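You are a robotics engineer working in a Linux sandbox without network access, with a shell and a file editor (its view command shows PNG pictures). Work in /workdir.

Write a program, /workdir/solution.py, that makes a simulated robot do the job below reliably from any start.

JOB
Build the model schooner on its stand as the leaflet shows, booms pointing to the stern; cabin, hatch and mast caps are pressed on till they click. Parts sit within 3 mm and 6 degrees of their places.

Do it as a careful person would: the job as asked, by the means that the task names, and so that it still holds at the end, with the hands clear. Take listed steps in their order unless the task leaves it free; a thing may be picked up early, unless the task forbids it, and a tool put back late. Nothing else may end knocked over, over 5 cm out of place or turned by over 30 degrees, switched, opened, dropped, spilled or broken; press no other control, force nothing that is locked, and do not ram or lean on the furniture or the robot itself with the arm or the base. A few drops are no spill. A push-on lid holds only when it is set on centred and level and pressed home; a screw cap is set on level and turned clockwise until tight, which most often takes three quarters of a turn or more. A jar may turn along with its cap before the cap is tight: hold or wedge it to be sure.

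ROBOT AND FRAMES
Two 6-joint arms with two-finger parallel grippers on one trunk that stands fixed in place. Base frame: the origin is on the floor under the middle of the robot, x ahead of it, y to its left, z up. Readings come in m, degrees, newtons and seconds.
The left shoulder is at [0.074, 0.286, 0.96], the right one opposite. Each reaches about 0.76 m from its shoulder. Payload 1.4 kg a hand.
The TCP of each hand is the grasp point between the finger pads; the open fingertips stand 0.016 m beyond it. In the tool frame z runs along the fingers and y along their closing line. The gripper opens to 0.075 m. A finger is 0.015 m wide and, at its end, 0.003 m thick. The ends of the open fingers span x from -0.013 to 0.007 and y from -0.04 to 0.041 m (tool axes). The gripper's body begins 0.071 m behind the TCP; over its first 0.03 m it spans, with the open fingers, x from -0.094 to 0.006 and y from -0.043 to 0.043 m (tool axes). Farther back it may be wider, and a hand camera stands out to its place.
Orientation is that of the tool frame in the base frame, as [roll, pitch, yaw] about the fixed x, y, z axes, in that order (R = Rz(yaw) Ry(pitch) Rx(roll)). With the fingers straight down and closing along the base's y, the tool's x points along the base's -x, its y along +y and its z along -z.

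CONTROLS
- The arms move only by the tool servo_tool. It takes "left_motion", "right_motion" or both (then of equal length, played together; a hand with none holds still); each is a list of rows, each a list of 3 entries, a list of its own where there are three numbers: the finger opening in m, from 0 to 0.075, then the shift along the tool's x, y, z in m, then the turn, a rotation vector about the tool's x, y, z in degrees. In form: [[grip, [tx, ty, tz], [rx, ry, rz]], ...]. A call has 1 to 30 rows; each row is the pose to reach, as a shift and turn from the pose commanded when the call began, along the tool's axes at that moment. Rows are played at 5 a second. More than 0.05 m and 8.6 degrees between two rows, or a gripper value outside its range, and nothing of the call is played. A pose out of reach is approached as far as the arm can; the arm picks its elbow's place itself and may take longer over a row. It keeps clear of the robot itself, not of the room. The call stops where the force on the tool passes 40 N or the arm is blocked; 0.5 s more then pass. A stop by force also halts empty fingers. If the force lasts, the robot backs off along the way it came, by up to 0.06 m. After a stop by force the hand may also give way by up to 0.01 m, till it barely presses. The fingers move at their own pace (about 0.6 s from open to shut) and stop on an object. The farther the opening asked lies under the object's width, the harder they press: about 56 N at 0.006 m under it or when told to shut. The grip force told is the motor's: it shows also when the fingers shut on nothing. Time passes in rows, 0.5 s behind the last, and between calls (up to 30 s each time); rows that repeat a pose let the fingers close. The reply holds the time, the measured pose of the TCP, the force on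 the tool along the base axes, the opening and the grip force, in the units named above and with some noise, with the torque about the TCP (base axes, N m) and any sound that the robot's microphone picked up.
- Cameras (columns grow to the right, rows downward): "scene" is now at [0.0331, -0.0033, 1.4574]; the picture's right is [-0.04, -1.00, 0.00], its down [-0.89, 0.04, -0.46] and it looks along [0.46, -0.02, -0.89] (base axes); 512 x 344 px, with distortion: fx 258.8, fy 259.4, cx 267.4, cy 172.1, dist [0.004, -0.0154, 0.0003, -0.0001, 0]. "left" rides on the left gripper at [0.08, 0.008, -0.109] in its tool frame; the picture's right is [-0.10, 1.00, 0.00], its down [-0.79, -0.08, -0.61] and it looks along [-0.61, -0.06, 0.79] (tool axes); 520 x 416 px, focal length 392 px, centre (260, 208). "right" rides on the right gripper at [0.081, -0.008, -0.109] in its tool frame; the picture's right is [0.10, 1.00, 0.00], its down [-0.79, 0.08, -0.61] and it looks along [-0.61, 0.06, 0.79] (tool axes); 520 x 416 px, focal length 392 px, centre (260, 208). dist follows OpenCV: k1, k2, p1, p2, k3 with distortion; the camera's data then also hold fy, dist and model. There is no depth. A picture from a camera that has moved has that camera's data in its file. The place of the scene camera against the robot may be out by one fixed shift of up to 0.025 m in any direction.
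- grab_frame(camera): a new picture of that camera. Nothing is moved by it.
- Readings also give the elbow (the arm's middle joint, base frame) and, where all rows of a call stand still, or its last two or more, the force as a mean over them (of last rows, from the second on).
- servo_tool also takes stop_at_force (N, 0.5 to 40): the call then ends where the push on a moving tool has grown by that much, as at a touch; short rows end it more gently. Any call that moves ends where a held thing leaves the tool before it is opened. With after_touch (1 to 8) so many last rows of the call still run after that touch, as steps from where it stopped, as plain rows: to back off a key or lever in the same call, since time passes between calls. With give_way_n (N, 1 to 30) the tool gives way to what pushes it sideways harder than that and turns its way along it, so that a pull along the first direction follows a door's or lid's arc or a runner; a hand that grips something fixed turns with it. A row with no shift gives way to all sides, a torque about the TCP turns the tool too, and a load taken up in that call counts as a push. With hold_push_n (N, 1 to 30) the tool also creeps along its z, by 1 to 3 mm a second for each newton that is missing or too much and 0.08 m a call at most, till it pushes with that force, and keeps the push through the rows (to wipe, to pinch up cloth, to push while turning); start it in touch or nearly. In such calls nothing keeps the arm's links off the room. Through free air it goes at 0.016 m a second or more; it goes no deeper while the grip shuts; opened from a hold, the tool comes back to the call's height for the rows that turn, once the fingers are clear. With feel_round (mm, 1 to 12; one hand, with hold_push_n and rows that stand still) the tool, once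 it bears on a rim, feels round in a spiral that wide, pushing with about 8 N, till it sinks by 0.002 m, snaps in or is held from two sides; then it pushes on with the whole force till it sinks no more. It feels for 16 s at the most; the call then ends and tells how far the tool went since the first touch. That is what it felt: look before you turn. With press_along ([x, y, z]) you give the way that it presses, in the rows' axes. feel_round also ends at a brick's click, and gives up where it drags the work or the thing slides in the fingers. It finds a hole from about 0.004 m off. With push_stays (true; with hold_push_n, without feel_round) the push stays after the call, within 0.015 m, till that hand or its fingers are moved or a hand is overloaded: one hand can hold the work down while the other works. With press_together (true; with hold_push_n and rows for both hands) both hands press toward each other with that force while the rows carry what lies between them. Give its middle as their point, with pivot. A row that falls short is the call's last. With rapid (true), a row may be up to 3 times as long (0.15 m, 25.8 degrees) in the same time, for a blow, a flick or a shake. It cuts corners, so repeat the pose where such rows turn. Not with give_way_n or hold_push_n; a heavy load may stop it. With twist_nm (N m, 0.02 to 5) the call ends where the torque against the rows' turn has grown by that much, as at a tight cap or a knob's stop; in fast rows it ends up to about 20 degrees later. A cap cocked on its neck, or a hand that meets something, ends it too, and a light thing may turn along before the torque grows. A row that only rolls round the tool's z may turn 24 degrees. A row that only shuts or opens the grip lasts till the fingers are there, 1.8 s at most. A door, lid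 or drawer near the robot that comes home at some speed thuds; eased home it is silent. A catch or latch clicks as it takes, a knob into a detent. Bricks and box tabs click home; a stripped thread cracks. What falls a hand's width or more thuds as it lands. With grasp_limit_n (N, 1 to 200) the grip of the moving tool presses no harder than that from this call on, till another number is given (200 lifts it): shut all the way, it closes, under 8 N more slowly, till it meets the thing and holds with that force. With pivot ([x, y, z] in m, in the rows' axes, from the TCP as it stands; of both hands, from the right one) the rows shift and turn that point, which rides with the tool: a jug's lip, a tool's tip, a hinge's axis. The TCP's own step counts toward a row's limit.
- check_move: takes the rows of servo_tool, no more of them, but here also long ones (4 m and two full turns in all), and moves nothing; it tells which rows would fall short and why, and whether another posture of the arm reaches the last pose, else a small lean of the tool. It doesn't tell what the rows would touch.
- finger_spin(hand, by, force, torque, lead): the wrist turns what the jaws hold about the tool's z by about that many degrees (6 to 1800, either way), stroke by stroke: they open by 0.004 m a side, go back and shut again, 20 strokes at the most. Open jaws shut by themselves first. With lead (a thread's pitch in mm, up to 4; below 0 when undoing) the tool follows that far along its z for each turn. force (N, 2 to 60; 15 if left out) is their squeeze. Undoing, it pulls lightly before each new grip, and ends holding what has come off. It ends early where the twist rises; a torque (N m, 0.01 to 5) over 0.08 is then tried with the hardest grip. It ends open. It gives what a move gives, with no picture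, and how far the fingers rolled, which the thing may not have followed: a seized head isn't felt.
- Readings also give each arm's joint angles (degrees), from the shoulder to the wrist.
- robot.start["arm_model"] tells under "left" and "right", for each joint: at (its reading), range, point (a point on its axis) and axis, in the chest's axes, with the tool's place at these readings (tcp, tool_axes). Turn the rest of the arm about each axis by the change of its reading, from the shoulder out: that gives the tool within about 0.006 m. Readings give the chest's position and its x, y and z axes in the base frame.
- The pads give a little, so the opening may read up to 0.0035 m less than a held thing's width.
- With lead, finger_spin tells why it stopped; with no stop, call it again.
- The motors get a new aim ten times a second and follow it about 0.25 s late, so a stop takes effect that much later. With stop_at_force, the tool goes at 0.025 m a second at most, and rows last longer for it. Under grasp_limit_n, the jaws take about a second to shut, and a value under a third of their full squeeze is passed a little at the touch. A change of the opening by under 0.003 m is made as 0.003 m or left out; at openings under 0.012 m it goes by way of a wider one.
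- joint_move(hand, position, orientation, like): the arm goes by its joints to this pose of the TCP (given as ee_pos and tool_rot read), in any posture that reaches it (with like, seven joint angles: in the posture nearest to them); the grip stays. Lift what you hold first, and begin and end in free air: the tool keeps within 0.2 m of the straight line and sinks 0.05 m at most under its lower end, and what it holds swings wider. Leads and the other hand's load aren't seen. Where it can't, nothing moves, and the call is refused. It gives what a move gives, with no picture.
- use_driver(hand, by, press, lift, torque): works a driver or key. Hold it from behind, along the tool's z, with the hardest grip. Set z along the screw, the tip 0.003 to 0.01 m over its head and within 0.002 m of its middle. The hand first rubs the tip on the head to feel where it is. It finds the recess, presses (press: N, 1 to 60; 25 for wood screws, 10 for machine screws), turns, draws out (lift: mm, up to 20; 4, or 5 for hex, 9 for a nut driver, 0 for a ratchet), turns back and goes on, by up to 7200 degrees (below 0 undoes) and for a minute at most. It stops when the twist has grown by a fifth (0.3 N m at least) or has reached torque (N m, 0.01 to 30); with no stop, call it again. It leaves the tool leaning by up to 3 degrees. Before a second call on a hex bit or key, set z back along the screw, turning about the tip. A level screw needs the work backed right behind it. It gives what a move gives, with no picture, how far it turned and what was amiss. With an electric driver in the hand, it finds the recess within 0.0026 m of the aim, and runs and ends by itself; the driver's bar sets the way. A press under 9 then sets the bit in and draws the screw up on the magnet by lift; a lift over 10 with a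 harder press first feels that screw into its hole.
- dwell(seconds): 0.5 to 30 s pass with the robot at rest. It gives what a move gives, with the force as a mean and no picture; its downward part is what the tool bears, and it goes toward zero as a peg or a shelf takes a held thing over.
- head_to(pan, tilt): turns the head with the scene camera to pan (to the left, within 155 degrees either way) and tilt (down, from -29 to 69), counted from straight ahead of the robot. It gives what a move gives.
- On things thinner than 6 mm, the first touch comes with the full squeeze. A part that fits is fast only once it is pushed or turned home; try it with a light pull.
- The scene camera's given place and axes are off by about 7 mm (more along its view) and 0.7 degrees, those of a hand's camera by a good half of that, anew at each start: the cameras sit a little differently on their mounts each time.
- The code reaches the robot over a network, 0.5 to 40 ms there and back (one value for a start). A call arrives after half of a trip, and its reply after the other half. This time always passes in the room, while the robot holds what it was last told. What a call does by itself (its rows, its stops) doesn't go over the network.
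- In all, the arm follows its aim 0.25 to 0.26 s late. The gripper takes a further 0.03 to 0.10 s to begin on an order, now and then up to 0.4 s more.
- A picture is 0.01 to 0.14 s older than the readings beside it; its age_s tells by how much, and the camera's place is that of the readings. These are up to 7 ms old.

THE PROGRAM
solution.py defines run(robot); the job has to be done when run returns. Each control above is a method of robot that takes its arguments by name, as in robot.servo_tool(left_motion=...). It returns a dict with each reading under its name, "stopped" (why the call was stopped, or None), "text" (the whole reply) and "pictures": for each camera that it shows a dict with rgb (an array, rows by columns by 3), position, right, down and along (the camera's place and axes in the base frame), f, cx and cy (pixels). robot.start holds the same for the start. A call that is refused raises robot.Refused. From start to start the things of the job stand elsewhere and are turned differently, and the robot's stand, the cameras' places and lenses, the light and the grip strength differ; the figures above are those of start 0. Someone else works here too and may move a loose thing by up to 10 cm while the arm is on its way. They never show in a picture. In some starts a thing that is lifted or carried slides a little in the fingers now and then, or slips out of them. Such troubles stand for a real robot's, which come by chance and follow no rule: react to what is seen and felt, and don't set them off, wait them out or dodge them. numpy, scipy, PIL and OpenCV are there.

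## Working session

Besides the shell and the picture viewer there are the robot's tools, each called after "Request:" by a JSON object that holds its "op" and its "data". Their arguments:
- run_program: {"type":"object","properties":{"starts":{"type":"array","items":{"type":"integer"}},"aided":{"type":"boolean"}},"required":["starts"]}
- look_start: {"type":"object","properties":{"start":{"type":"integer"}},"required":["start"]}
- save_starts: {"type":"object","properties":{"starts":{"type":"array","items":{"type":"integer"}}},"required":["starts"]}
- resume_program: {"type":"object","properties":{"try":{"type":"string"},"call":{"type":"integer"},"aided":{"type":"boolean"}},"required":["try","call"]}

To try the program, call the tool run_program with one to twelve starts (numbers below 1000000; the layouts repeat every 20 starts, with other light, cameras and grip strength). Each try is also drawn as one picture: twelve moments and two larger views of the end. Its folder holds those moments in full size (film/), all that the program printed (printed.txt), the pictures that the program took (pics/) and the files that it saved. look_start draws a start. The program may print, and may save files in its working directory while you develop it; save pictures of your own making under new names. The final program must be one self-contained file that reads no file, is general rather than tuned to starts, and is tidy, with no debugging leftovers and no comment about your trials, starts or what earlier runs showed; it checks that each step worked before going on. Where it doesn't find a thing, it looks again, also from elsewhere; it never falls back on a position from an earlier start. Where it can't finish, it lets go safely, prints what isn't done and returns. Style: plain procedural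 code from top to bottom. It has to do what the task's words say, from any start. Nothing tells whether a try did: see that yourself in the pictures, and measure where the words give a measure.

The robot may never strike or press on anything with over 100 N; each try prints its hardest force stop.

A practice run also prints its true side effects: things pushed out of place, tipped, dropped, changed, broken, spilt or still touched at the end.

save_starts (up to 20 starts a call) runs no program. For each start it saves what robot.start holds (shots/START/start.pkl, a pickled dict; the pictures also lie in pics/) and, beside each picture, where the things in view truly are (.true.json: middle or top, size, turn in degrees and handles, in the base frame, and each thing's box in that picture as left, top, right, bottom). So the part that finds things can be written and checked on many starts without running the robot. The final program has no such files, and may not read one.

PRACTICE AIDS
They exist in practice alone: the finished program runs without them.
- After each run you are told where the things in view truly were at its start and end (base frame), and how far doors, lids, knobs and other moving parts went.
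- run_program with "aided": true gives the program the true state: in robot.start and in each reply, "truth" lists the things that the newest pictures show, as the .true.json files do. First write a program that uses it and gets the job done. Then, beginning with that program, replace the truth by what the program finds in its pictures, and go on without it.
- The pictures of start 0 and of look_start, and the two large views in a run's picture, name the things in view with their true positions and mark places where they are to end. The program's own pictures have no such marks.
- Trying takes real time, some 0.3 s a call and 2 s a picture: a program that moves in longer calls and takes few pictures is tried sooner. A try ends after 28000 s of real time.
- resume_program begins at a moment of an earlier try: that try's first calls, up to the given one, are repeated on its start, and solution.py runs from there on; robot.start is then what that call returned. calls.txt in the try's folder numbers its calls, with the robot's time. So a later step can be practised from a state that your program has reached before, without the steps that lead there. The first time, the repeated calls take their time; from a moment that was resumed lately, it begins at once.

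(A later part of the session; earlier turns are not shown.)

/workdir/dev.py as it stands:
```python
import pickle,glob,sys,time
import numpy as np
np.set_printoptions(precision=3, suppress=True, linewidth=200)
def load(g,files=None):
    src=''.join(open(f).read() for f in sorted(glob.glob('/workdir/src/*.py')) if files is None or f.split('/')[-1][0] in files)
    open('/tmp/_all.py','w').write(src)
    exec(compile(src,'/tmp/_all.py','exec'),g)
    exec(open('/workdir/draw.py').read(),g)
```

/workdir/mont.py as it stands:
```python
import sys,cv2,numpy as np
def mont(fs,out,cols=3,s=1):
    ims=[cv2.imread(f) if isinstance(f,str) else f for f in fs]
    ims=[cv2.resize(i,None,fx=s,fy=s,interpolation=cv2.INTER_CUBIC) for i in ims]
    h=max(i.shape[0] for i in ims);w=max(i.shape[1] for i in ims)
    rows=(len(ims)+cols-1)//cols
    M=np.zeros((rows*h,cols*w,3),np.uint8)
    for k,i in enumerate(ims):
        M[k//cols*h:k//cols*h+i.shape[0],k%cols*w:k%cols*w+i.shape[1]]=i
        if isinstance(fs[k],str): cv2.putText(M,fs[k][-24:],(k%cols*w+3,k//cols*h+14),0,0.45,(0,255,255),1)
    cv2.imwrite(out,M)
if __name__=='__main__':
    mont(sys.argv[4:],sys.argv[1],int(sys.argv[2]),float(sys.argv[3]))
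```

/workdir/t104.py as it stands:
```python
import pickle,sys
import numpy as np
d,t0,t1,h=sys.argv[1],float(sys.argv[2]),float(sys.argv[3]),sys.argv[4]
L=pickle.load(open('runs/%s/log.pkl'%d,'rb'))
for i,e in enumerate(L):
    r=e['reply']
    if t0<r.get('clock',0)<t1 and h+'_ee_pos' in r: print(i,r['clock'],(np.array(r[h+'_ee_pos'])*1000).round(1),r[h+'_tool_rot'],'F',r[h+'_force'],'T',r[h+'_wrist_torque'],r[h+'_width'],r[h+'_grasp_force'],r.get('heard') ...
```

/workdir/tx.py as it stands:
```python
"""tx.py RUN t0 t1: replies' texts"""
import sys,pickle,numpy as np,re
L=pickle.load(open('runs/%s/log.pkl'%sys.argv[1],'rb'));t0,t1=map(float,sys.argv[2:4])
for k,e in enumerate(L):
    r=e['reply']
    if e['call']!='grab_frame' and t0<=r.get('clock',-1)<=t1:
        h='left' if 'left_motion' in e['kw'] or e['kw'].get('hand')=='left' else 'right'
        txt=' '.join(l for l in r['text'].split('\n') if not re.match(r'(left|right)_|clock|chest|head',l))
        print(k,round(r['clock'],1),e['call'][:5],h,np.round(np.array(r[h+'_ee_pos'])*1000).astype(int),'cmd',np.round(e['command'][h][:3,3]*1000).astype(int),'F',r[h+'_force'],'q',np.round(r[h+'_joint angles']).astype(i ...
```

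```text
truly, at the start (base frame, m): model stand middle [0.569, 0.091, 0.794], turned -50.0 degrees; black keel middle [0.267, 0.123, 0.746], turned -79.0 degrees; red hull plank middle [0.385, 0.04, 0.746], turned -101.0 degrees; white hull plank middle [0.634, 0.382, 0.746], turned -94.0 degrees; yellow hull plank middle [0.513, 0.359, 0.746], turned -84.0 degrees; blue hull plank middle [0.378, 0.395, 0.746], turned -90.0 degrees; model deck middle [0.29, 0.41, 0.745], turned -93.0 degrees; model helm middle [0.38, 0.025, 0.759], turned 90.0 degrees; model cask middle [0.54, -0.075, 0.753], turned 65.0 degrees; model cask middle [0.242, -0.3, 0.753], turned 176.0 degrees; model bowsprit middle [0.632, -0.136, 0.746], turned 60.0 degrees; jib sail middle [0.538, -0.315, 0.815], turned -91.0 degrees; model mast middle [0.54, -0.179, 0.817], turned -91.0 degrees; model mast middle [0.539, -0.234, 0.817], turned -91.0 degrees; large gaff sail middle [0.501, -0.203, 0.817], turned -95.0 degrees; small gaff sail middle [0.473, -0.311, 0.813], turned -91.0 degrees
truly, at the end (base frame, m): model stand middle [0.484, 0.065, 0.794], turned -92.0 degrees; black keel middle [0.484, 0.07, 0.774], turned -92.0 degrees; red hull plank middle [0.484, 0.066, 0.786], turned -92.0 degrees; white hull plank middle [0.484, 0.063, 0.798], turned -92.0 degrees; yellow hull plank middle [0.484, 0.061, 0.81], turned -92.0 degrees; blue hull plank middle [0.484, 0.059, 0.822], turned -92.0 degrees; model deck middle [0.484, 0.059, 0.833], turned -92.0 degrees; model helm middle [0.488, 0.176, 0.844], turned -92.0 degrees; model cask middle [0.494, -0.007, 0.842], turned 22.0 degrees; model cask middle [0.47, -0.006, 0.842], turned -104.0 degrees; model bowsprit middle [0.481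, -0.075, 0.838], turned -89.0 degrees; jib sail middle [0.481, -0.042, 0.889], turned -91.0 degrees; model mast middle [0.486, 0.099, 0.892], turned -81.0 degrees; model mast middle [0.482, 0.024, 0.892], turned -77.0 degrees; large gaff sail middle [0.486, 0.143, 0.916], turned -91.0 degrees; small gaff sail middle [0.484, 0.052, 0.913], turned -92.0 degrees
ck 0.77/1.09/146 s1 n18
2422   slipped mast None 0.82 0.97 [-0.   0.  -0.  -0.3 -0.5  0. ]
2422   #423 ship deck 0.69/0.98/102 s4 n17 bad yellow
2430   #424 check bowspr 0.78/1.02/131 s1 deck 0.69/0.91/80 s1 n16 bad keel
2441   slipped bowsprit None 0.85 0.95 [ 0.1  0.   0.6 -1.4  0.4 -0.2]
2441   #425 check bowspr 0.62/0.95/104 s3 deck 0.66/0.88/28 s1 n8
2441   seat bowsprit [-0.  -0.   1.2  0.4 -0.3  2.9]
The schooner is built.
END clock 2448.9 pics 425 calls 1247 real 5636 cpu 457 fitted 19
..................................................................................................................................................................................................................................................................................................................................................................................................................................................................................................................................................................................................................................................................................................................................................................................................................................................................................................................................................................................................................................................................................................................................................................................................................................................................................................................................................................................................................................................................................................................................................................................................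..............................................................................................................................................................................................................................................................................................................................................................................................................................................................................

start 296: the program ran to its end; ended at 1804 s after 646 calls; force stops 0; side effects: ms lift3 is still touched; picture: runs/025_start296/film.png
truly, at the start (base frame, m): model stand middle [0.5, 0.105, 0.794], turned 82.0 degrees; black keel middle [0.321, 0.092, 0.746], turned -91.0 degrees; red hull plank middle [0.392, 0.007, 0.746], turned -83.0 degrees; white hull plank middle [0.619, 0.39, 0.746], turned -132.0 degrees; yellow hull plank middle [0.469, 0.401, 0.746], turned -88.0 degrees; blue hull plank middle [0.394, 0.348, 0.746], turned -89.0 degrees; model deck middle [0.28, 0.385, 0.745], turned -85.0 degrees; model helm middle [0.611, -0.118, 0.747], turned 166.0 degrees; model cask middle [0.386, -0.45, 0.747], turned 65.0 degrees; model cask middle [0.584, -0.044, 0.753], turned -9.0 degrees; model bowsprit middle [0.674, -0.275, 0.746], turned -4.0 degrees; model mast middle [0.555, -0.203, 0.817], turned -89.0 degrees; model mast middle [0.556, -0.258, 0.817], turned -89.0 degrees; large gaff sail middle [0.514, -0.235, 0.817], turned -95.0 degrees; small gaff sail middle [0.492, -0.336, 0.813], turned -89.0 degrees; model cabin middle [0.341, -0.226, 0.773], turned 82.0 degrees
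truly, at the end (base frame, m): model stand middle [0.403, -0.079, 0.794], turned -37.0 degrees; black keel middle [0.399, -0.075, 0.774], turned -36.0 degrees; red hull plank middle [0.402, -0.078, 0.786], turned -36.0 degrees; white hull plank middle [0.405, -0.079, 0.798], turned -36.0 degrees; yellow hull plank middle [0.415, 0.297, 1.241], turned -1.0 degrees; blue hull plank middle [0.376, 0.344, 0.746], turned -99.0 degrees; model deck middle [0.28, 0.385, 0.745], turned -85.0 degrees; model helm middle [0.611, -0.118, 0.747], turned 166.0 degrees; model cask middle [0.386, -0.45, 0.747], turned 65.0 degrees; model cask middle [0.584, -0.044, 0.753], turned -9.0 degrees; model bowsprit middle [0.674, -0.275, 0.746], turned -4.0 degrees; jib sail middle [0.557, -0.338, 0.815], turned -89.0 degrees; model mast middle [0.555, -0.203, 0.817], turned -89.0 degrees; model mast middle [0.556, -0.258, 0.817], turned -89.0 degrees; large gaff sail middle [0.514, -0.235, 0.817], turned -95.0 degrees; small gaff sail middle [0.492, -0.336, 0.813], turned -89.0 degrees
 0.19/0.21/197 s2 n4 bad white  red pl
1796   #239 confirm stand BAD 0.11/0.12/164 s1 n4 bad white  keel red pl
1804   #240 confirm stand BAD 0.04/0.05/160 s1 n4 bad white  keel red pl
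Trouble: the stand isn't where it was
1804 TROUBLE 
The hands couldn't be cleared.
Not done: yellow plank, blue plank, deck, cabin, hatch, helm, bowsprit, port cask, starboard cask, main mast, foremast, large gaff, small gaff, jib, main cap, fore cap
END clock 1803.8 pics 240 calls 647 real 3808 cpu 435 fitted 3
................................................................................................................................................................................................................................................................................................................................................................................................................................................................................................................................................................................................................................................................................................................................................................................................................................................................................................................................................................................................................................................................................................................................................................................................................................................................................................................................................................................................................................................................................................................................................................................................................................................................................................................................................................................................................................................................................................................................................................................................................................................................................

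start 297: the program ran to its end; ended at 2299 s after 1207 calls; force stops 0; side effects: none; picture: runs/025_start297/film.png
truly, at the start (base frame, m): model stand middle [0.559, 0.114, 0.794], turned 109.0 degrees; black keel middle [0.308, 0.035, 0.746], turned -84.0 degrees; red hull plank middle [0.424, -0.013, 0.746], turned -87.0 degrees; yellow hull plank middle [0.509, 0.428, 0.746], turned 98.0 degrees; blue hull plank middle [0.408, 0.323, 0.746], turned -88.0 degrees; model deck middle [0.327, 0.345, 0.745], turned -89.0 degrees; model helm middle [0.538, -0.108, 0.747], turned -122.0 degrees; model cask middle [0.345, -0.508, 0.747], turned -1.0 degrees; model cask middle [0.364, -0.124, 0.753], turned -44.0 degrees; model bowsprit middle [0.493, -0.483, 0.746], turned -174.0 degrees; jib sail middle [0.596, -0.38, 0.815], turned -88.0 degrees; model mast middle [0.591, -0.244, 0.817], turned -88.0 degrees; model mast middle [0.593, -0.299, 0.817], turned -88.0 degrees; large gaff sail middle [0.506, -0.276, 0.817], turned -89.0 degrees; small gaff sail middle [0.532, -0.379, 0.813], turned -88.0 degrees; model cabin middle [0.296, -0.271, 0.757], turned 96.0 degrees
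truly, at the end (base frame, m): model stand middle [0.427, 0.031, 0.794], turned -90.0 degrees; black keel middle [0.427, 0.036, 0.774], turned -90.0 degrees; red hull plank middle [0.428, 0.032, 0.786], turned -90.0 degrees; white hull plank middle [0.428, 0.029, 0.798], turned -90.0 degrees; yellow hull plank middle [0.427, 0.027, 0.81], turned -90.0 degrees; blue hull plank middle [0.427, 0.026, 0.822], turned -90.0 degrees; model deck middle [0.427, 0.025, 0.833], turned -90.0 degrees; model helm middle [0.427, 0.142, 0.845], turned -90.0 degrees; model cask middle [0.415, -0.04, 0.842], turned -43.0 degrees; model cask middle [0.439, -0.04, 0.842], turned -43.0 degrees; model bowsprit middle [0.428, -0.108, 0.838], turned -87.0 degrees; jib sail middle [0.426, -0.076, 0.889], turned -93.0 degrees; model mast middle [0.428, 0.066, 0.892], turned -45.0 degrees; model mast middle [0.427, -0.012, 0.891], turned -105.0 degrees; large gaff sail middle [0.43, 0.11, 0.916], turned -92.0 degrees; small gaff sail middle [0.428, 0.016, 0.913], turned -92.0 degrees
/0.86/44 s1 mast unseen n11
2266   seat cap [-0.2  0.   0.3 -0.2 -0.2  0. ]
2266 FITTED fore cap
2272   #394 ship deck 0.77/0.99/109 s2 n21
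2276   #395 ship deck 0.80/1.05/83 s2 n18
2281   #396 check bowspr 0.74/1.08/131 s2 deck 0.46/0.66/36 s2 n11 bad blue p yellow white  stand
2290   #397 check bowspr 0.72/1.07/105 s3 deck 0.60/0.77/54 s0 n12 bad blue p
2290   seat bowsprit [ 0.   0.1 -0.1 -0.1 -1.1  2.8]
The schooner is built.
END clock 2299.2 pics 397 calls 1208 real 5673 cpu 414 fitted 19
................................................................................................................................................................................................................................................................................................................................................................................................................................................................................................................................................................................................................................................................................................................................................................................................................................................................................................................................................................................................................................................................................................................................................................................................................................................................................................................................................................................................................................................................................................................................................................................................................................................................................................................................................................................................................................................................................................................................................................................................................................................................................

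start 299: the program ran to its end; ended at 1988 s after 1009 calls; force stops 0; side effects: none; picture: runs/025_start299/film.png
truly, at the start (base frame, m): model stand middle [0.502, -0.057, 0.794], turned -38.0 degrees; black keel middle [0.257, -0.05, 0.746], turned -84.0 degrees; red hull plank middle [0.34, -0.051, 0.746], turned 92.0 degrees; white hull plank middle [0.663, 0.341, 0.746], turned 163.0 degrees; yellow hull plank middle [0.474, 0.327, 0.746], turned -93.0 degrees; blue hull plank middle [0.398, 0.343, 0.746], turned -93.0 degrees; model deck middle [0.262, 0.28, 0.745], turned -93.0 degrees; model helm middle [0.443, -0.49, 0.747], turned 115.0 degrees; model cask middle [0.621, -0.267, 0.753], turned -84.0 degrees; model cask middle [0.333, -0.126, 0.765], turned -130.0 degrees; model bowsprit middle [0.277, 0.112, 0.746], turned 136.0 degrees; jib sail middle [0.509, -0.392, 0.815], turned -93.0 degrees; model mast middle [0.515, -0.256, 0.817], turned -93.0 degrees; model mast middle [0.512, -0.311, 0.817], turned -93.0 degrees; large gaff sail middle [0.482, -0.287, 0.817], turned -93.0 degrees; small gaff sail middle [0.444, -0.385, 0.813], turned -93.0 degrees
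truly, at the end (base frame, m): model stand middle [0.443, 0.003, 0.794], turned -71.0 degrees; black keel middle [0.442, 0.007, 0.774], turned -71.0 degrees; red hull plank middle [0.443, 0.004, 0.786], turned -71.0 degrees; white hull plank middle [0.444, 0.001, 0.798], turned -70.0 degrees; yellow hull plank middle [0.445, 0.0, 0.81], turned -70.0 degrees; blue hull plank middle [0.445, -0.002, 0.822], turned -71.0 degrees; model deck middle [0.445, -0.003, 0.833], turned -71.0 degrees; model helm middle [0.407, 0.108, 0.844], turned -71.0 degrees; model cask middle [0.478, -0.061, 0.842], turned -9.0 degrees; model cask middle [0.455, -0.068, 0.842], turned -36.0 degrees; model bowsprit middle [0.489, -0.129, 0.838], turned -69.0 degrees; jib sail middle [0.478, -0.099, 0.889], turned -70.0 degrees; model mast middle [0.433, 0.036, 0.892], turned -26.0 degrees; model mast middle [0.458, -0.037, 0.892], turned -68.0 degrees; large gaff sail middle [0.421, 0.078, 0.916], turned -73.0 degrees; small gaff sail middle [0.449, -0.01, 0.913], turned -71.0 degrees
55 ship deck 0.78/1.09/143 s1 n21 bad white 
1970   #356 ship deck 0.68/0.95/126 s4 n20 bad yellow white  keel red pl
1974   slipped small gaff None 0.88 0.95 [ 0.   0.   0.  -0.1 -0.   3.2]
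1974   #357 check bowspr 0.71/0.99/118 s2 deck 0.60/0.87/48 s2 n13 bad tray yellow white 
1983   #358 check bowspr 0.64/0.95/103 s2 deck 0.59/0.84/38 s3 n8 bad yellow
1983   seat bowsprit [ 0.1  0.1  0.   0.2 -1.7  1.7]
The schooner is built.
END clock 1987.6 pics 358 calls 1010 real 4891 cpu 384 fitted 19
................................................................................................................................................................................................................................................................................................................................................................................................................................................................................................................................................................................................................................................................................................................................................................................................................................................................................................................................................................................................................................................................................................................................................................................................................................................................................................................................................................................................................................................................................................................................................................................................................................................................................................................................................................................................................................................................................................................................................................................................................................................................................
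```

```bash
cd /workdir; grep -n "FITTED white plank" -A150 runs/025_start296/printed.txt | sed 's/  */ /g' | cut -d- -f2- | grep -v "TROUBLE $" | cut -c1-170 | head -130
```

```text
165: 558 FITTED white plank
 571 #90 confirm yellow BAD 0.12/0.28/186 s3 n2
 576 #91 confirm yellow BAD 0.02/0.14/127 s0 n3
 581 #92 survey n1
 585 #93 survey n2
 597 inspect yellow plank [447.6 483.8 740.4] #94 #95 yellow plank 0.77/1.06/94 yellow plank 0.35/0.66/30
 597 THINGS missing [] off ('stand',) ('blue p',) ('deck',) ('mast',) ('mast',) ('jib',) ('small ',) ('large ',) ('cabin',) ('hatch',) ('bowspr',) ('cap',) ('cap',) ('cas
 597 yellow plank left legs 2 value 7.6 width 56.2 tilt 23 to [327.8 62. 740. ]
 601 #96 hover yellow 0.85/1.13/85 s3 n2
 603 #97 hover yellow 0.79/1.07/83 s1 n2
 606 grip miss [ 1.3 -0.2 -0.1]
 607 width 54.8 of 56.2 moved [-1. 0.7 -0.4]
 609 #98 lifted yellow 0.67/0.91/63 s0 n2
 609 hard way 0.005 0
Trouble: the left arm didn't get where it was sent
 614 yellow plank left legs 2 value 7.1 width 56.2 tilt 43 to [299.5 52.5 740. ]
Trouble: the left arm didn't get where it was sent
 619 yellow plank left legs 2 value 7.6 width 56.2 tilt 30 to [322.6 93.7 740. ]
 624 #99 over yellow 0.74/1.07/65 s1 n1
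 634 put [-16.4 3.7 24.6 1.8 4.2 -1.6]
 641 #100 put down yellow 0.92/1.27/99 s16 n2 bad stand
 641 yellow plank left legs 1 value 3.8 width 56.2 tilt 16 to [469.2 60.5 803.7]
 644 #101 hover yellow 0.90/1.19/76 s0 n3 bad tray stand
 646 #102 hover yellow 0.88/1.17/75 s1 n3 bad tray stand
 650 grip miss [-0.1 -0.7 -0.7]
 651 width 54.8 of 56.2 moved [-1.2 2.2 -1. ]
 653 #103 lifted yellow 0.82/1.03/67 s2 n3 bad tray stand
 656 slipped yellow plank None 0.54 0.97 [ 0.2 -0. 0.6 -0.1 4.1 0.4]
 656 #104 over yellow 0.75/0.97/69 s1 stand unseen n11
 664 #105 right yellow 0.59/0.94/107 s2 stand BAD 0.25/0.26/66 s11 n6 bad blue p white stand red pl keel
 664 seen [-0.5 -0.4 8.5 -0.5 -0.2 8.6]
Trouble: the stand isn't where it was
 677 #106 confirm stand BAD 0.04/0.08/243 s2 n8 bad blue p white red pl keel
 685 #107 confirm stand BAD 0.13/0.14/206 s15 n4 bad blue p white 
 692 #108 confirm stand BAD 0.03/0.04/216 s0 n10 bad white red pl keel
Trouble: the stand isn't where it was
 702 #109 confirm stand BAD 0.03/0.04/221 s0 n10 bad blue p white red pl keel
 708 #110 confirm stand BAD 0.14/0.14/213 s17 n4 bad blue p white 
 712 #111 confirm stand BAD 0.20/0.27/198 s5 n8 bad blue p white keel red pl
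Trouble: the stand isn't where it was
 722 #112 confirm stand BAD 0.03/0.07/244 s0 n10 bad blue p white red pl keel
 730 #113 confirm stand BAD 0.03/0.04/206 s2 n10 bad white red pl keel
 740 #114 confirm stand BAD 0.11/0.12/207 s7 n7 bad blue p white 
Trouble: the stand isn't where it was
 749 #115 confirm stand BAD 0.05/0.06/230 s2 n10 bad blue p large white keel red pl
 755 #116 confirm stand BAD 0.08/0.08/223 s2 n8 bad white red pl keel
 761 #117 confirm stand BAD 0.13/0.14/199 s9 n6 bad large white 
Trouble: the stand isn't where it was
 772 #118 confirm stand BAD 0.05/0.09/238 s2 n9 bad blue p white red pl keel
 778 #119 confirm stand BAD 0.04/0.05/208 s2 n7 bad white red pl keel
 787 #120 confirm stand BAD 0.10/0.11/211 s6 n6 bad blue p white 
Trouble: the stand isn't where it was
 797 #121 confirm stand BAD 0.04/0.10/220 s0 n7 bad blue p white red pl keel
 805 #122 confirm stand BAD 0.03/0.04/222 s1 n14 bad blue p white red pl keel
 814 #123 confirm stand BAD 0.11/0.12/189 s19 n4 bad blue p white 
Trouble: the stand isn't where it was
 823 #124 confirm stand BAD 0.03/0.10/238 s0 n7 bad blue p white red pl keel
 832 #125 confirm stand BAD 0.04/0.05/209 s0 n7 bad white red pl keel
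 842 #126 confirm stand BAD 0.09/0.10/213 s1 n6 bad blue p white 
Trouble: the stand isn't where it was
 852 #127 confirm stand BAD 0.05/0.10/228 s1 n9 bad blue p white red pl keel
 858 #128 confirm stand BAD 0.03/0.04/216 s2 n9 bad white red pl keel
 868 #129 confirm stand BAD 0.10/0.11/175 s24 n4 bad blue p white 
Trouble: the stand isn't where it was
 878 #130 confirm stand BAD 0.04/0.12/223 s0 n10 bad blue p white red pl keel
 885 #131 confirm stand BAD 0.03/0.04/215 s3 n8 bad white red pl keel
 895 #132 confirm stand BAD 0.14/0.15/215 s17 n4 bad blue p white 
Trouble: the stand isn't where it was
 906 #133 confirm stand BAD 0.05/0.08/238 s1 n8 bad blue p white red pl keel
 913 #134 confirm stand BAD 0.04/0.04/203 s1 n9 bad white keel
 923 #135 confirm stand BAD 0.13/0.14/220 s11 n4 bad blue p white 
Trouble: the stand isn't where it was
 933 #136 confirm stand BAD 0.04/0.05/239 s1 n7 bad white red pl keel
 941 #137 confirm stand BAD 0.09/0.11/222 s2 n12 bad blue p white red pl keel
 947 #138 confirm stand BAD 0.13/0.14/214 s19 n4 bad blue p white 
Trouble: the stand isn't where it was
 956 #139 confirm stand BAD 0.06/0.13/245 s3 n10 bad blue p helm white red pl keel
 964 #140 confirm stand BAD 0.17/0.17/193 s17 n4 bad blue p white 
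 973 #141 confirm stand BAD 0.03/0.04/211 s1 n12 bad blue p white red pl keel
Trouble: the stand isn't where it was
 983 #142 confirm stand BAD 0.03/0.07/228 s0 n8 bad blue p white red pl keel
 990 #143 confirm stand BAD 0.04/0.05/219 s2 n6 bad white red pl keel
 999 #144 confirm stand BAD 0.09/0.10/210 s5 n5 bad blue p white 
Trouble: the stand isn't where it was
1010 #145 confirm stand BAD 0.04/0.07/231 s1 n8 bad blue p white red pl keel
1016 slipped stand None 0.08 0.3 [129.8 -29.5 0. 0. -0. -9.7]
1016 #146 confirm stand BAD 0.14/0.15/303 s16 n9 bad keel red pl
1024 #147 confirm stand BAD 0.29/0.30/223 s43 n3 bad white 
Trouble: the stand isn't where it was
1035 #148 confirm stand BAD 0.21/0.35/229 s3 n7 bad helm cask blue p white keel red pl
1042 #149 confirm stand BAD 0.10/0.11/228 s8 n10 bad bowspr large tray white red pl
1050 slipped None ARM 0.35 0.68 [ 0. 0. 0. -0. 0. -0.]
1050 #150 confirm stand BAD 0.09/0.11/214 s5 n9 bad helm blue p white 
Trouble: the stand isn't where it was
1060 #151 confirm stand BAD 0.13/0.16/247 s1 n7 bad white red pl
1066 #152 confirm stand BAD 0.10/0.10/226 s1 n10 bad white red pl keel
1074 #153 confirm stand BAD 0.10/0.12/199 s6 n7 bad blue p large white 
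Trouble: the stand isn't where it was
1083 #154 confirm stand BAD 0.12/0.13/236 s4 n7 bad blue p red pl keel
1090 #155 confirm stand BAD 0.08/0.08/185 s2 n8 bad tray red pl keel
1099 #156 confirm stand BAD 0.09/0.11/214 s14 n8 bad blue p white 
Trouble: the stand isn't where it was
1108 #157 confirm stand BAD 0.12/0.13/232 s3 n7 bad blue p white red pl keel
1115 slipped stand None 0.15 0.46 [-12.1 30.9 -0. 0. 0. -5. ]
1115 #158 confirm stand BAD 0.31/0.29/62 s9 n9 bad keel red pl
1120 #159 confirm stand BAD 0.03/0.04/187 s1 n6 bad white 
Trouble: the stand isn't where it was
1130 #160 confirm stand BAD 0.07/0.07/221 s4 n7 bad blue p white red pl keel
1137 #161 confirm stand BAD 0.04/0.05/205 s1 n5 bad blue p white 
1143 #162 confirm stand BAD 0.04/0.06/216 s2 n9 bad blue p white red pl keel
Trouble: the stand isn't where it was
1153 #163 confirm stand BAD 0.06/0.07/217 s4 n6 bad white red pl keel
1161 #164 confirm stand BAD 0.04/0.05/196 s1 n4 bad white 
1166 slipped stand None 0.2 0.34 [ 76.4 151.3 0.1 -0.1 -0.1 49.6]
1166 #165 confirm stand BAD 0.13/0.21/220 s4 n7 bad blue p cask white 
Trouble: the stand isn't where it was
1177 #166 confirm stand BAD 0.25/0.27/184 s2 n4 bad keel white red pl
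1184 #167 confirm stand BAD 0.05/0.09/155 s6 n6 bad blue p keel white red pl
1193 #168 confirm stand BAD 0.08/0.10/175 s8 n4 bad keel white red pl
Trouble: the stand isn't where it was
Giving up: a step has failed again and again
1204 #169 confirm stand BAD 0.15/0.17/218 s2 n5 bad cask keel white red pl
1210 #170 confirm stand BAD 0.22/0.24/180 s14 n5 bad keel white red pl
1217 #171 confirm stand BAD 0.05/0.06/171 s0 n4 bad red pl white keel
Trouble: the stand isn't where it was
1230 #172 confirm stand BAD 0.21/0.23/194 s19 n4 bad keel white red pl
```

View /workdir/runs/025_start296/film.png

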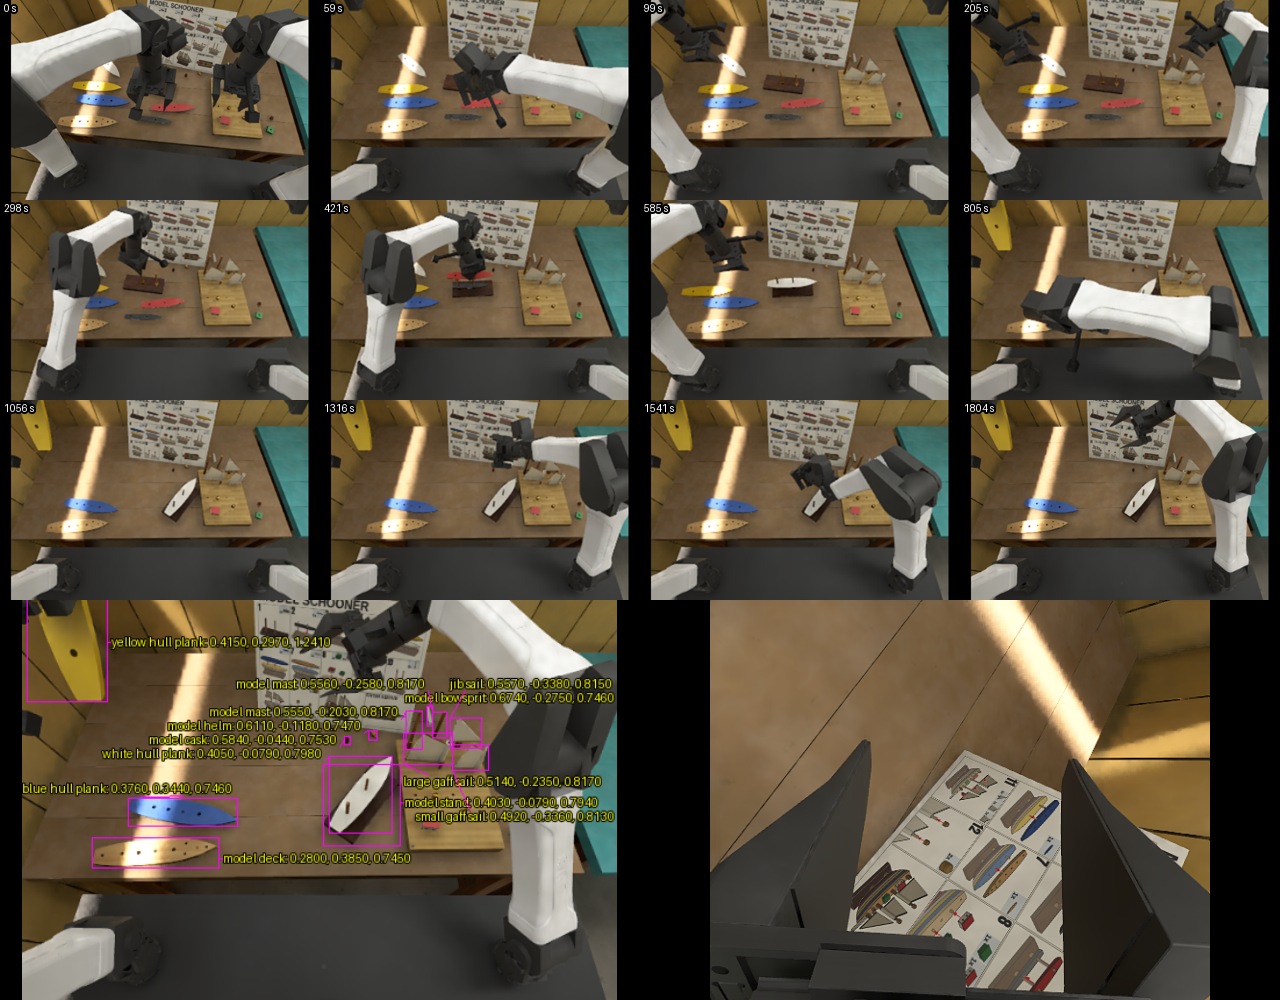

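```bash
cd /workdir && export OMP_NUM_THREADS=1 OPENBLAS_NUM_THREADS=1; sed -n 1,275p src/f_motion.py
```

```text
# ---------------------------------------------------------------- moving

RUN_UP = np.array([0.35, 0.6, 0.6, 0.8, 0.9, 0.8]) * DEG
ESCAPES = [(0.04, 0), (0.08, 0), (0.12, 0), (0.16, 0), (0.2, 0), (0, 0.03), (0.04, 0.04), (0, 0.08), (0.1, 0.08)]  # up and back


def leeway(arm, q):
    """How far each joint is from its limit; the wrist also has to stay ahead of the shoulder."""
    reading, upper, lower = q - arm.errors[0], q[..., 1:2], q[..., 1:2] + q[..., 2:3]
    out = UPPER_ARM * np.sin(upper) + FOREARM[0] * np.cos(lower) + FOREARM[2] * np.sin(lower)
    return np.where(out > 0.08, np.minimum(reading - LOWEST, HIGHEST - reading), -1)


def is_cramped(arm, q, margin):
    """Whether the hand comes that near to its own upper arm or to the column under it."""
    if q[2] + q[3] < 70 * DEG:
        return False
    bodies, column = arm_bodies(arm, q, OPEN), (COLUMN, arm.parent.local @ frame(axes=turn(Z * q[0])))
    return gap(bodies[:3] + bodies[-1:], boxed([([bodies[4], column], 0)]), margin, floor=0) < margin


def reach(arm, tool):
    """The joint angles for this pose of the tool, or None."""
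    q = joints_for(arm.parent.local, tool)
    return q if leeway(arm, q).min() > 0 and not is_cramped(arm, q, 0.016) else None


def joints_or_trouble(arm, tool):
    q = reach(arm, tool)
    if q is None:
        raise Trouble("out of the %s arm's reach" % arm.name)
    return q


def tool_at(arm, q):
    return link_poses(arm.parent.local, q)[6]


def load_of(arm):
    return next((thing for thing in world.things if thing.parent is arm), None)


def other_arm(arm):
    return world.arms[OTHER[arm.name]]


def obstacles_for(arm, without=(), other_at=None):
    """All that this arm has to keep clear of, with the other arm where it is or in the given posture."""
    things = [thing for thing in world.things if not any(rides_on(thing, other) for other in (arm, *without))]
    return boxed([(placed(things), 0), (world.fixtures.values(), 0.004), (arm_bodies(other_arm(arm), other_at), 0.025)])


def boxed(groups):
    """Obstacles from groups of bodies, each group with a distance to keep on top."""
    bodies = [body for group, _ in groups for body in group]
    clouds = [carry(pose, shape.cloud) for shape, pose in bodies]
    return Record(bodies=bodies, clouds=clouds, pads=np.array([pad for group, pad in groups for _ in group]),
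                  low=np.array([cloud.min(0) for cloud in clouds]), high=np.array([cloud.max(0) for cloud in clouds]))


def gap(bodies, obstacles, enough=0.05, floor=TABLE, hopeless=-3 * MM):
    """The least distance of these bodies from the table and the obstacles, up to what is enough."""
    least = enough
    for shape, pose in bodies:
        corners = carry(pose, shape.corners)
        low, high = corners.min(0), corners.max(0)
        least = min(least, low[2] - floor)
        apart = np.maximum(obstacles.low - high, low - obstacles.high).max(1) - obstacles.pads
        for k in np.flatnonzero(apart < least):
            if least < hopeless:
                return least
            (other, other_pose), cloud, pad = obstacles.bodies[k], obstacles.clouds[k], obstacles.pads[k]
            near = cloud[(np.maximum(low - cloud, cloud - high) < max(least, 0) + pad).all(1)]
            if len(near):
                least = min(least, clearance(shape, (near - pose[:3, 3]) @ pose[:3, :3]).min() - pad)
            least = min(least, clearance(other, carry(inverse(other_pose) @ pose, shape.cloud)).min() - pad)
    return least


def moving_bodies(arm, q, opening=None):
    """The bodies of the arm and of its load at these joint angles."""
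    bodies = arm_bodies(arm, q, opening)
    return bodies + [(thing.shape, bodies[2][1] @ thing.local) for thing in world.things if thing.parent is arm]


def span(one, two):
    return lengths((one - two) * LEVERS)


def within_limits(arm, q):
    return np.clip(q, LOWEST + arm.errors[0] + DEG, HIGHEST + arm.errors[0] - DEG)


def tightened(corners, is_free):
    """The way with its needless corners left out and the others drawn in."""
    rest, corners = corners[1:], corners[:1]
    while rest:
        skip = next((n for n in range(len(rest) - 1, 0, -1) if is_free(corners[-1], rest[n])), 0)
        corners, rest = corners + [rest[skip]], rest[skip + 1:]
    for share, k in itertools.product((0.6, 0.35, 0.2), range(1, len(corners) - 1)):
        before, corner, after = corners[k - 1:k + 2]
        chord = before + (after - before) * span(before, corner) / (span(before, corner) + span(corner, after))
        nearer = corner + share * (chord - corner)
        if is_free(before, nearer) and is_free(nearer, after):
            corners[k] = nearer
    return corners


def find_way(arm, goal):
    """Corner postures of a free way to the goal, or None: two trees of postures grow from its ends till they meet."""
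    obstacles, start, opening = obstacles_for(arm), arm.q, max(arm.opening, arm.width)
    limits = np.minimum(np.minimum(leeway(arm, start), leeway(arm, goal)), 0) - 1e-9
    ends = [(gap(moving_bodies(arm, end, opening), obstacles, hopeless=-1) - 2 * MM, end) for end in (start, goal)]

    def advance(a, b, margin):
        done, last = 0.0, a
        while done < span(a, b):
            q = a + (b - a) * done / span(a, b)
            needed = min(margin, *(room + 8 * margin * span(q, end) for room, end in ends))
            spare = gap(moving_bodies(arm, q, opening), obstacles, needed + 0.04, hopeless=needed) - needed
            if spare < 0 or (leeway(arm, q) < limits).any() or (span(q, start) > 0.03 and is_cramped(arm, q, 0.012)):
                return last
            done, last = done + 0.6 * spare + 0.005, q
        return b

    def grow(tree, toward, margin):
        branch = tree[span(np.array([branch[-1] for branch in tree]), toward).argmin()]
        tip = advance(branch[-1], toward, margin)
        if tip is toward or span(tip, branch[-1]) > 0.01:
            tree.append(branch + [tip if tip is toward else 0.8 * tip + 0.2 * branch[-1]])
        return tip is toward

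    for margin, rounds in ((0.022, 80), (0.013, 200), (0.005, 500)):
        trees = [[start]], [[goal]]
        for k in range(rounds):
            near, far = trees[k % 2], trees[1 - k % 2]
            if k < 19:
                tool, (up, back) = tool_at(arm, near[0][0]), ESCAPES[(k - 1) // 2]
                aim = joints_for(arm.parent.local, shifted(tool, Z * up - tool[:3, 2] * back))
            else:
                tip = near[world.random.integers(len(near))][-1]
                aim = tip + world.random.uniform() * (PARKED - tip) * (0, 1, 1, 0.5, 0.5, 0) * (k % 3 > 0)
                aim = aim + world.random.normal(size=6) * world.random.uniform(0.02, 0.16) / np.sqrt(LEVERS)
            count = len(near)
            if k:
                grow(near, within_limits(arm, aim), margin)
            if (len(near) > count or not k) and grow(far, near[-1][-1], margin):
                if margin < 0.01: log("  hard way", margin, k)  #D
                return tightened(trees[0][-1] + trees[1][-1][-2::-1], lambda a, b: advance(a, b, margin) is b)
    log("no way", [round(room * 1000) for room, _ in ends], start / DEG, goal / DEG)  #D
    return None


def note_sound(arm, heard):
    """A snap tells that the part at the hand has clicked home, a pop that it has come off again."""
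    parts = [thing for thing in world.things if thing.name in CLICKING and thing.socket]
    for sound in re.findall("click|snap|pop", str(heard)) if parts else ():
        min(parts, key=lambda part: norm(middle_of(part) - pose_of(arm)[:3, 3])).clicked = sound != "pop"


def send(arm, aims, squeeze=FULL_SQUEEZE):
    """Plays these poses, given as the robot reads them, as rows."""
    for first in range(0, len(aims), 30):
        rows = [inverse(arm.command) @ aim for aim in aims[first:first + 30]]
        rows = [[arm.opening, row[:3, 3].tolist(), (turn_of(row[:3, :3]) / DEG).tolist()] for row in rows]
        limit = {} if squeeze == arm.squeeze else {"grasp_limit_n": squeeze}
        reply = note_reply(world.robot.servo_tool(**{arm.name + "_motion": rows}, **limit))
        arm.command, arm.squeeze = aims[first:first + 30][-1], squeeze
        note_sound(arm, reply.get("heard"))
        if reply.get("heard"): log("  heard", reply["heard"])  #D
        if reply["stopped"]:
            for each in world.arms.values():
                each.command, each.synced = read_tool(reply, each.name), False
            for load in filter(None, map(load_of, world.arms.values())) if "left the tool" in reply["stopped"] else ():
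                load.pinched = np.inf
            raise Trouble("the %s arm was stopped: %s" % (arm.name, reply["stopped"]))
        if "out of reach" in reply["text"]:
            log("  short row", arm.q / DEG)  #D
            arm.synced = False
            if aims[first + 30:]:
                raise Trouble("the %s arm couldn't follow its way" % arm.name)


def aim_for(arm, q, push):
    """What to ask of the joints so that they rest at q: ahead of it by their friction, by the load and by a push of the tool."""
    effects, torques = joint_effects(q)
    load, point = load_of(arm), Z * 0.016
    if load:
        point, push = carry(load.local, load.shape.centre), push + Z * sum(solid.weight for solid in load.shape.solids)
    extra = effects.T @ np.concatenate([push, np.cross(tool_at(arm, q)[:3, :3] @ point, push)])
    lead = np.where(arm.forward, 1, -1) * (FRICTION[0] + FRICTION[1] * abs(torques)) + arm.trim
    lead += extra * (1 / STIFFNESS + np.maximum(arm.errors[1], 0) * (norm(push) > 4))
    return np.clip(q - (arm.errors * error_terms(arm, q)).sum(0) + lead, LOWEST, HIGHEST)


def play(arm, path, pushes=(0, 0, 0)):
    """Follows a path of true joint angles, with a push for all of it or for each posture."""
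    aims, last, asked = [], arm.q, joints_for(SHOULDERS[arm.name], arm.command)
    for q, push in zip(path, np.broadcast_to(pushes, (len(path), 3))):
        back = np.where(arm.forward, last - q, q - last) * LEVERS
        arm.forward, last = arm.forward ^ (back > 0.45 * MM), np.where((back < 0) | (back > 0.45 * MM), q, last)
        aim = aim_for(arm, q, push)
        step = joint_effects(aim)[0] @ (aim - asked)
        count = math.ceil(max(norm(step[:3]) / 0.042, norm(step[3:]) / (7.2 * DEG), 1))
        aims += [link_poses(SHOULDERS[arm.name], each)[6] for each in np.linspace(asked, aim, count + 1)[1:]]
        asked = aim
    send(arm, aims)


def note_trim(arm, q):
    """Learns from where a slow move through free air has ended how the aim has to be trimmed."""
    arm.trim = np.clip(arm.trim + (q - arm.q) / (1.4 + 0.6 * arm.trims), -3 * DEG, 3 * DEG)
    arm.trims = min(arm.trims + 1, 3)


def sync(arm):
    """Makes the robot's commanded pose known again, by a move of the joints to where the arm is."""
    aim = link_poses(SHOULDERS[arm.name], aim_for(arm, arm.q, np.zeros(3)))[6]
    angles = Rotation.from_matrix(aim[:3, :3]).as_euler("xyz", degrees=True)
    try:
        note_reply(world.robot.joint_move(hand=arm.name, position=aim[:3, 3].tolist(), orientation=angles.tolist()))
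        arm.command, arm.synced = aim, True
    except world.robot.Refused:
        log("  sync refused")  #D
        arm.synced = False


def travel(arm, goal, alone=False):
    """Goes to a posture by a free way; unless it has to manage alone, the other arm is parked if it is in the way."""
    other = other_arm(arm)
    alone, bodies = alone or load_of(other) or is_parked(other), boxed([(arm_bodies(other), 0.025)])
    rooms = (gap(moving_bodies(arm, q), bodies, floor=0) for q in np.linspace(goal, arm.q, 5)[:-1])
    if not alone and goal is not PARKED and min(rooms) < 0.02:
        park(other)
    arm.trim, arm.trims = np.zeros(6), 0
    if not arm.synced:
        sync(arm)
    corners, path = find_way(arm, goal), []
    if not corners and not alone and not is_parked(other):
        travel(other, PARKED, True)
        corners = find_way(arm, goal)
    if not corners:
        raise Trouble("no free way for the %s arm" % arm.name)
    for a, b in zip(corners, corners[1:]):
        tools = [tool_at(arm, q) for q in np.linspace(a, b, 6)]
        steps = [step_between(one, two) for one, two in zip(tools, tools[1:])]
        count = math.ceil(5 * max(max(norm(step[:3]) / 0.035, norm(step[3:]) / (6 * DEG)) for step in steps) + 1e-6)
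        path += [*np.linspace(a, b, count + 1)[1:], b]
    play(arm, path)
    if span(arm.q, goal) > 0.012:
        play(arm, [goal] * 3)
    if span(arm.q, goal) > 0.03:
        arm.synced = False
        raise Trouble("the %s arm didn't get where it was sent" % arm.name)


def is_parked(arm):
    return abs(arm.q - PARKED).max() < 5 * DEG


def park(arm):
    if not is_parked(arm):
        travel(arm, PARKED)


def glide(arm, goal, pace=0.01, push=(0, 0, 0)):
    """Moves the tool straight to the goal, by that far a row. Returns the joint angles that it should end with."""
    start = pose_of(arm)
    step = step_between(start, goal)
    count = math.ceil(max(norm(step[:3]) / pace, norm(step[3:]) / (4 * DEG), 1))
    path = [joints_for(arm.parent.local, nudged(start, step * min(1, k / count))) for k in range(1, count + 2)]
    play(arm, path, push)
    return path[-1]
```

```bash
cd /workdir && export OMP_NUM_THREADS=1 OPENBLAS_NUM_THREADS=1; python tx.py 025_start296 606 642 | cut -c1-330; python t104.py 025_start296 606 642 left | cut -c1-220; python shv.py 1 3 025_start296 98 99 100 101 103 104
```

```text
278 606.2 servo left [455 477 762] cmd [453 472 763] F [-1.5, 0.3, 1.3] q [-10  47   0  99  30 114 -96] w 0.07 left joints allow a turn about the tool's z of: [20.0, -220.0]
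279 607.4 servo left [456 478 761] cmd [456 478 758] F [-2.4, -0.6, 0.6] q [-10  48   0  98  30 114 -96] w 0.0548 left joints allow a turn about the tool's z of: [20.0, -220.0]
280 608.9 servo left [456 478 776] cmd [456 478 758] F [0.4, -0.1, -1.5] q [-10  45   0  98  32 114 -96] w 0.0548 left joints allow a turn about the tool's z of: [20.0, -220.0]
282 613.2 servo left [292 117 814] cmd [460 481 786] F [-8.9, 16.3, 5.6] q [ 51  59   0  76  85 106 -31] w 0.0548 left joints allow a turn about the tool's z of: [90.0, -150.0]
283 614.3 servo left [292 117 814] cmd [328  50 773] F [-8.7, 17.2, 6.5] q [ 51  60   0  75  85 106 -31] w 0.0548 left joints allow a turn about the tool's z of: [90.0, -150.0]
284 616.0 joint left [292 120 817] cmd [329  49 772] F [0.9, 0.6, 1.6] q [ 51  60   0  75  86 106 -32] w 0.0548 
285 618.0 servo left [292  68 796] cmd [293 113 807] F [1.4, 2.8, 7.4] q [ 56  56   0  77  74 104 -31] w 0.0548 left joints allow a turn about the tool's z of: [80.0, -150.0]
286 619.2 servo left [292  68 796] cmd [299  42 772] F [0.2, 3.8, 8.1] q [ 56  56   0  77  74 104 -31] w 0.0548 left joints allow a turn about the tool's z of: [80.0, -150.0]
287 620.8 joint left [290  70 799] cmd [299  42 772] F [1.4, -1.6, 1.7] q [ 56  56   0  77  74 104 -31] w 0.0548 
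288 622.4 servo left [308  84 787] cmd [289  71 794] F [-2.8, -2.7, 8.4] q [ 51  54   0  81  68 101 -31] w 0.0548 left joints allow a turn about the tool's z of: [90.0, -150.0]
289 623.5 servo left [308  84 787] cmd [325  85 772] F [-3.9, -1.7, 7.6] q [ 51  54   0  81  68 102 -31] w 0.0548 left joints allow a turn about the tool's z of: [90.0, -150.0]
291 626.0 servo left [313  85 786] cmd [327  86 772] F [-1.4, -0.7, 8.8] q [ 50  54   0  81  68 102 -32] w 0.0548 left joints allow a turn about the tool's z of: [90.0, -150.0]
292 629.9 servo left [313  85 784] cmd [323  82 764] F [-7.2, 0.7, 15.4] q [ 50  54   0  81  67 102 -31] w 0.0548 left joints allow a turn about the tool's z of: [90.0, -150.0]
293 634.1 servo left [313  85 784] cmd [333  87 745] F [-6.7, 2.2, 16.7] q [ 50  54   0  81  67 102 -31] w 0.0548 left joints allow a turn about the tool's z of: [90.0, -150.0]
294 635.2 servo left [311  86 787] cmd [333  88 742] F [0.0, -1.4, 3.3] q [ 50  54   0  81  68 102 -31] w 0.0548 left joints allow a turn about the tool's z of: [80.0, -150.0]
295 636.7 servo left [311  86 787] cmd [312  90 782] F [0.6, -1.8, 3.0] q [ 50  54   0  81  68 102 -31] w 0.0552 left joints allow a turn about the tool's z of: [80.0, -150.0]
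296 637.7 servo left [311  86 787] cmd [312  90 782] F [0.7, -2.5, 2.8] q [ 50  54   0  81  68 102 -31] w 0.0554 left joints allow a turn about the tool's z of: [80.0, -150.0]
297 639.2 servo left [311  86 787] cmd [312  90 782] F [-0.1, -0.5, 0.1] q [ 50  54   0  81  68 101 -32] w 0.075 left joints allow a turn about the tool's z of: [90.0, -150.0]
298 641.2 servo left [314  71 820] cmd [312  90 782] F [-0.9, -0.9, -0.9] q [ 51  53   0  74  76 101 -31] w 0.075 left joints allow a turn about the tool's z of: [90.0, -150.0]
278 606.2 [455.4 477.2 761.7] [178.5, -24.3, 94.5] F [-1.5, 0.3, 1.3] T [0.01, 0.01, 0.01] 0.07 0.0 None
279 607.4 [455.7 477.7 761.3] [178.8, -24.5, 94.4] F [-2.4, -0.6, 0.6] T [0.05, -0.03, 0.01] 0.0548 55.0 None
280 608.9 [455.8 478.1 776.2] [178.6, -24.6, 94.5] F [0.4, -0.1, -1.5] T [0.0, -0.05, 0.01] 0.0548 55.4 None
282 613.2 [292.4 117.1 813.5] [-168.2, -40.9, 87.3] F [-8.9, 16.3, 5.6] T [-0.61, -0.15, -0.76] 0.0548 54.5 None
283 614.3 [292.2 116.8 814. ] [-167.8, -41.1, 87.1] F [-8.7, 17.2, 6.5] T [-0.44, 0.03, -0.76] 0.0548 55.4 None
284 616.0 [291.5 119.6 816.9] [-166.6, -41.9, 86.0] F [0.9, 0.6, 1.6] T [-0.19, 0.0, -0.02] 0.0548 55.2 None
285 618.0 [291.9  68.1 796.4] [-177.3, -29.9, 88.5] F [1.4, 2.8, 7.4] T [-0.99, 0.05, -0.03] 0.0548 54.6 None
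286 619.2 [291.9  68.2 796.4] [-177.3, -29.9, 88.5] F [0.2, 3.8, 8.1] T [-0.91, 0.06, 0.02] 0.0548 54.8 None
287 620.8 [290.5  70.5 798.7] [-176.7, -30.5, 88.2] F [1.4, -1.6, 1.7] T [-0.13, -0.02, 0.05] 0.0548 55.1 None
288 622.4 [308.1  84.4 787.1] [-177.1, -25.4, 95.3] F [-2.8, -2.7, 8.4] T [-0.93, -0.09, -0.57] 0.0548 55.3 None
289 623.5 [308.4  84.5 786.9] [-177.2, -25.3, 95.2] F [-3.9, -1.7, 7.6] T [-0.9, -0.1, -0.48] 0.0548 55.3 None
291 626.0 [312.9  84.8 786. ] [-177.7, -25.0, 95.2] F [-1.4, -0.7, 8.8] T [-0.98, -0.07, -0.52] 0.0548 54.9 None
292 629.9 [312.7  85.4 784.2] [-177.8, -24.9, 95.8] F [-7.2, 0.7, 15.4] T [-1.62, -0.17, -0.82] 0.0548 54.7 None
293 634.1 [312.7  85.2 783.8] [-177.9, -24.8, 96.1] F [-6.7, 2.2, 16.7] T [-1.71, -0.22, -0.79] 0.0548 54.6 None
294 635.2 [311.   86.  786.9] [-177.3, -25.1, 95.5] F [0.0, -1.4, 3.3] T [-0.38, 0.0, -0.03] 0.0548 54.9 None
295 636.7 [311.1  86.  786.9] [-177.3, -25.1, 95.5] F [0.6, -1.8, 3.0] T [-0.51, 0.01, -0.02] 0.0552 23.8 None
296 637.7 [311.2  86.1 786.9] [-177.3, -25.1, 95.6] F [0.7, -2.5, 2.8] T [-0.45, 0.04, 0.02] 0.0554 7.4 None
297 639.2 [311.   85.7 787.2] [-177.2, -24.9, 95.5] F [-0.1, -0.5, 0.1] T [0.03, 0.05, 0.01] 0.075 0.0 None
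298 641.2 [313.8  70.8 820.4] [-177.0, -24.9, 95.1] F [-0.9, -0.9, -0.9] T [0.01, -0.03, -0.06] 0.075 0.1 None
```

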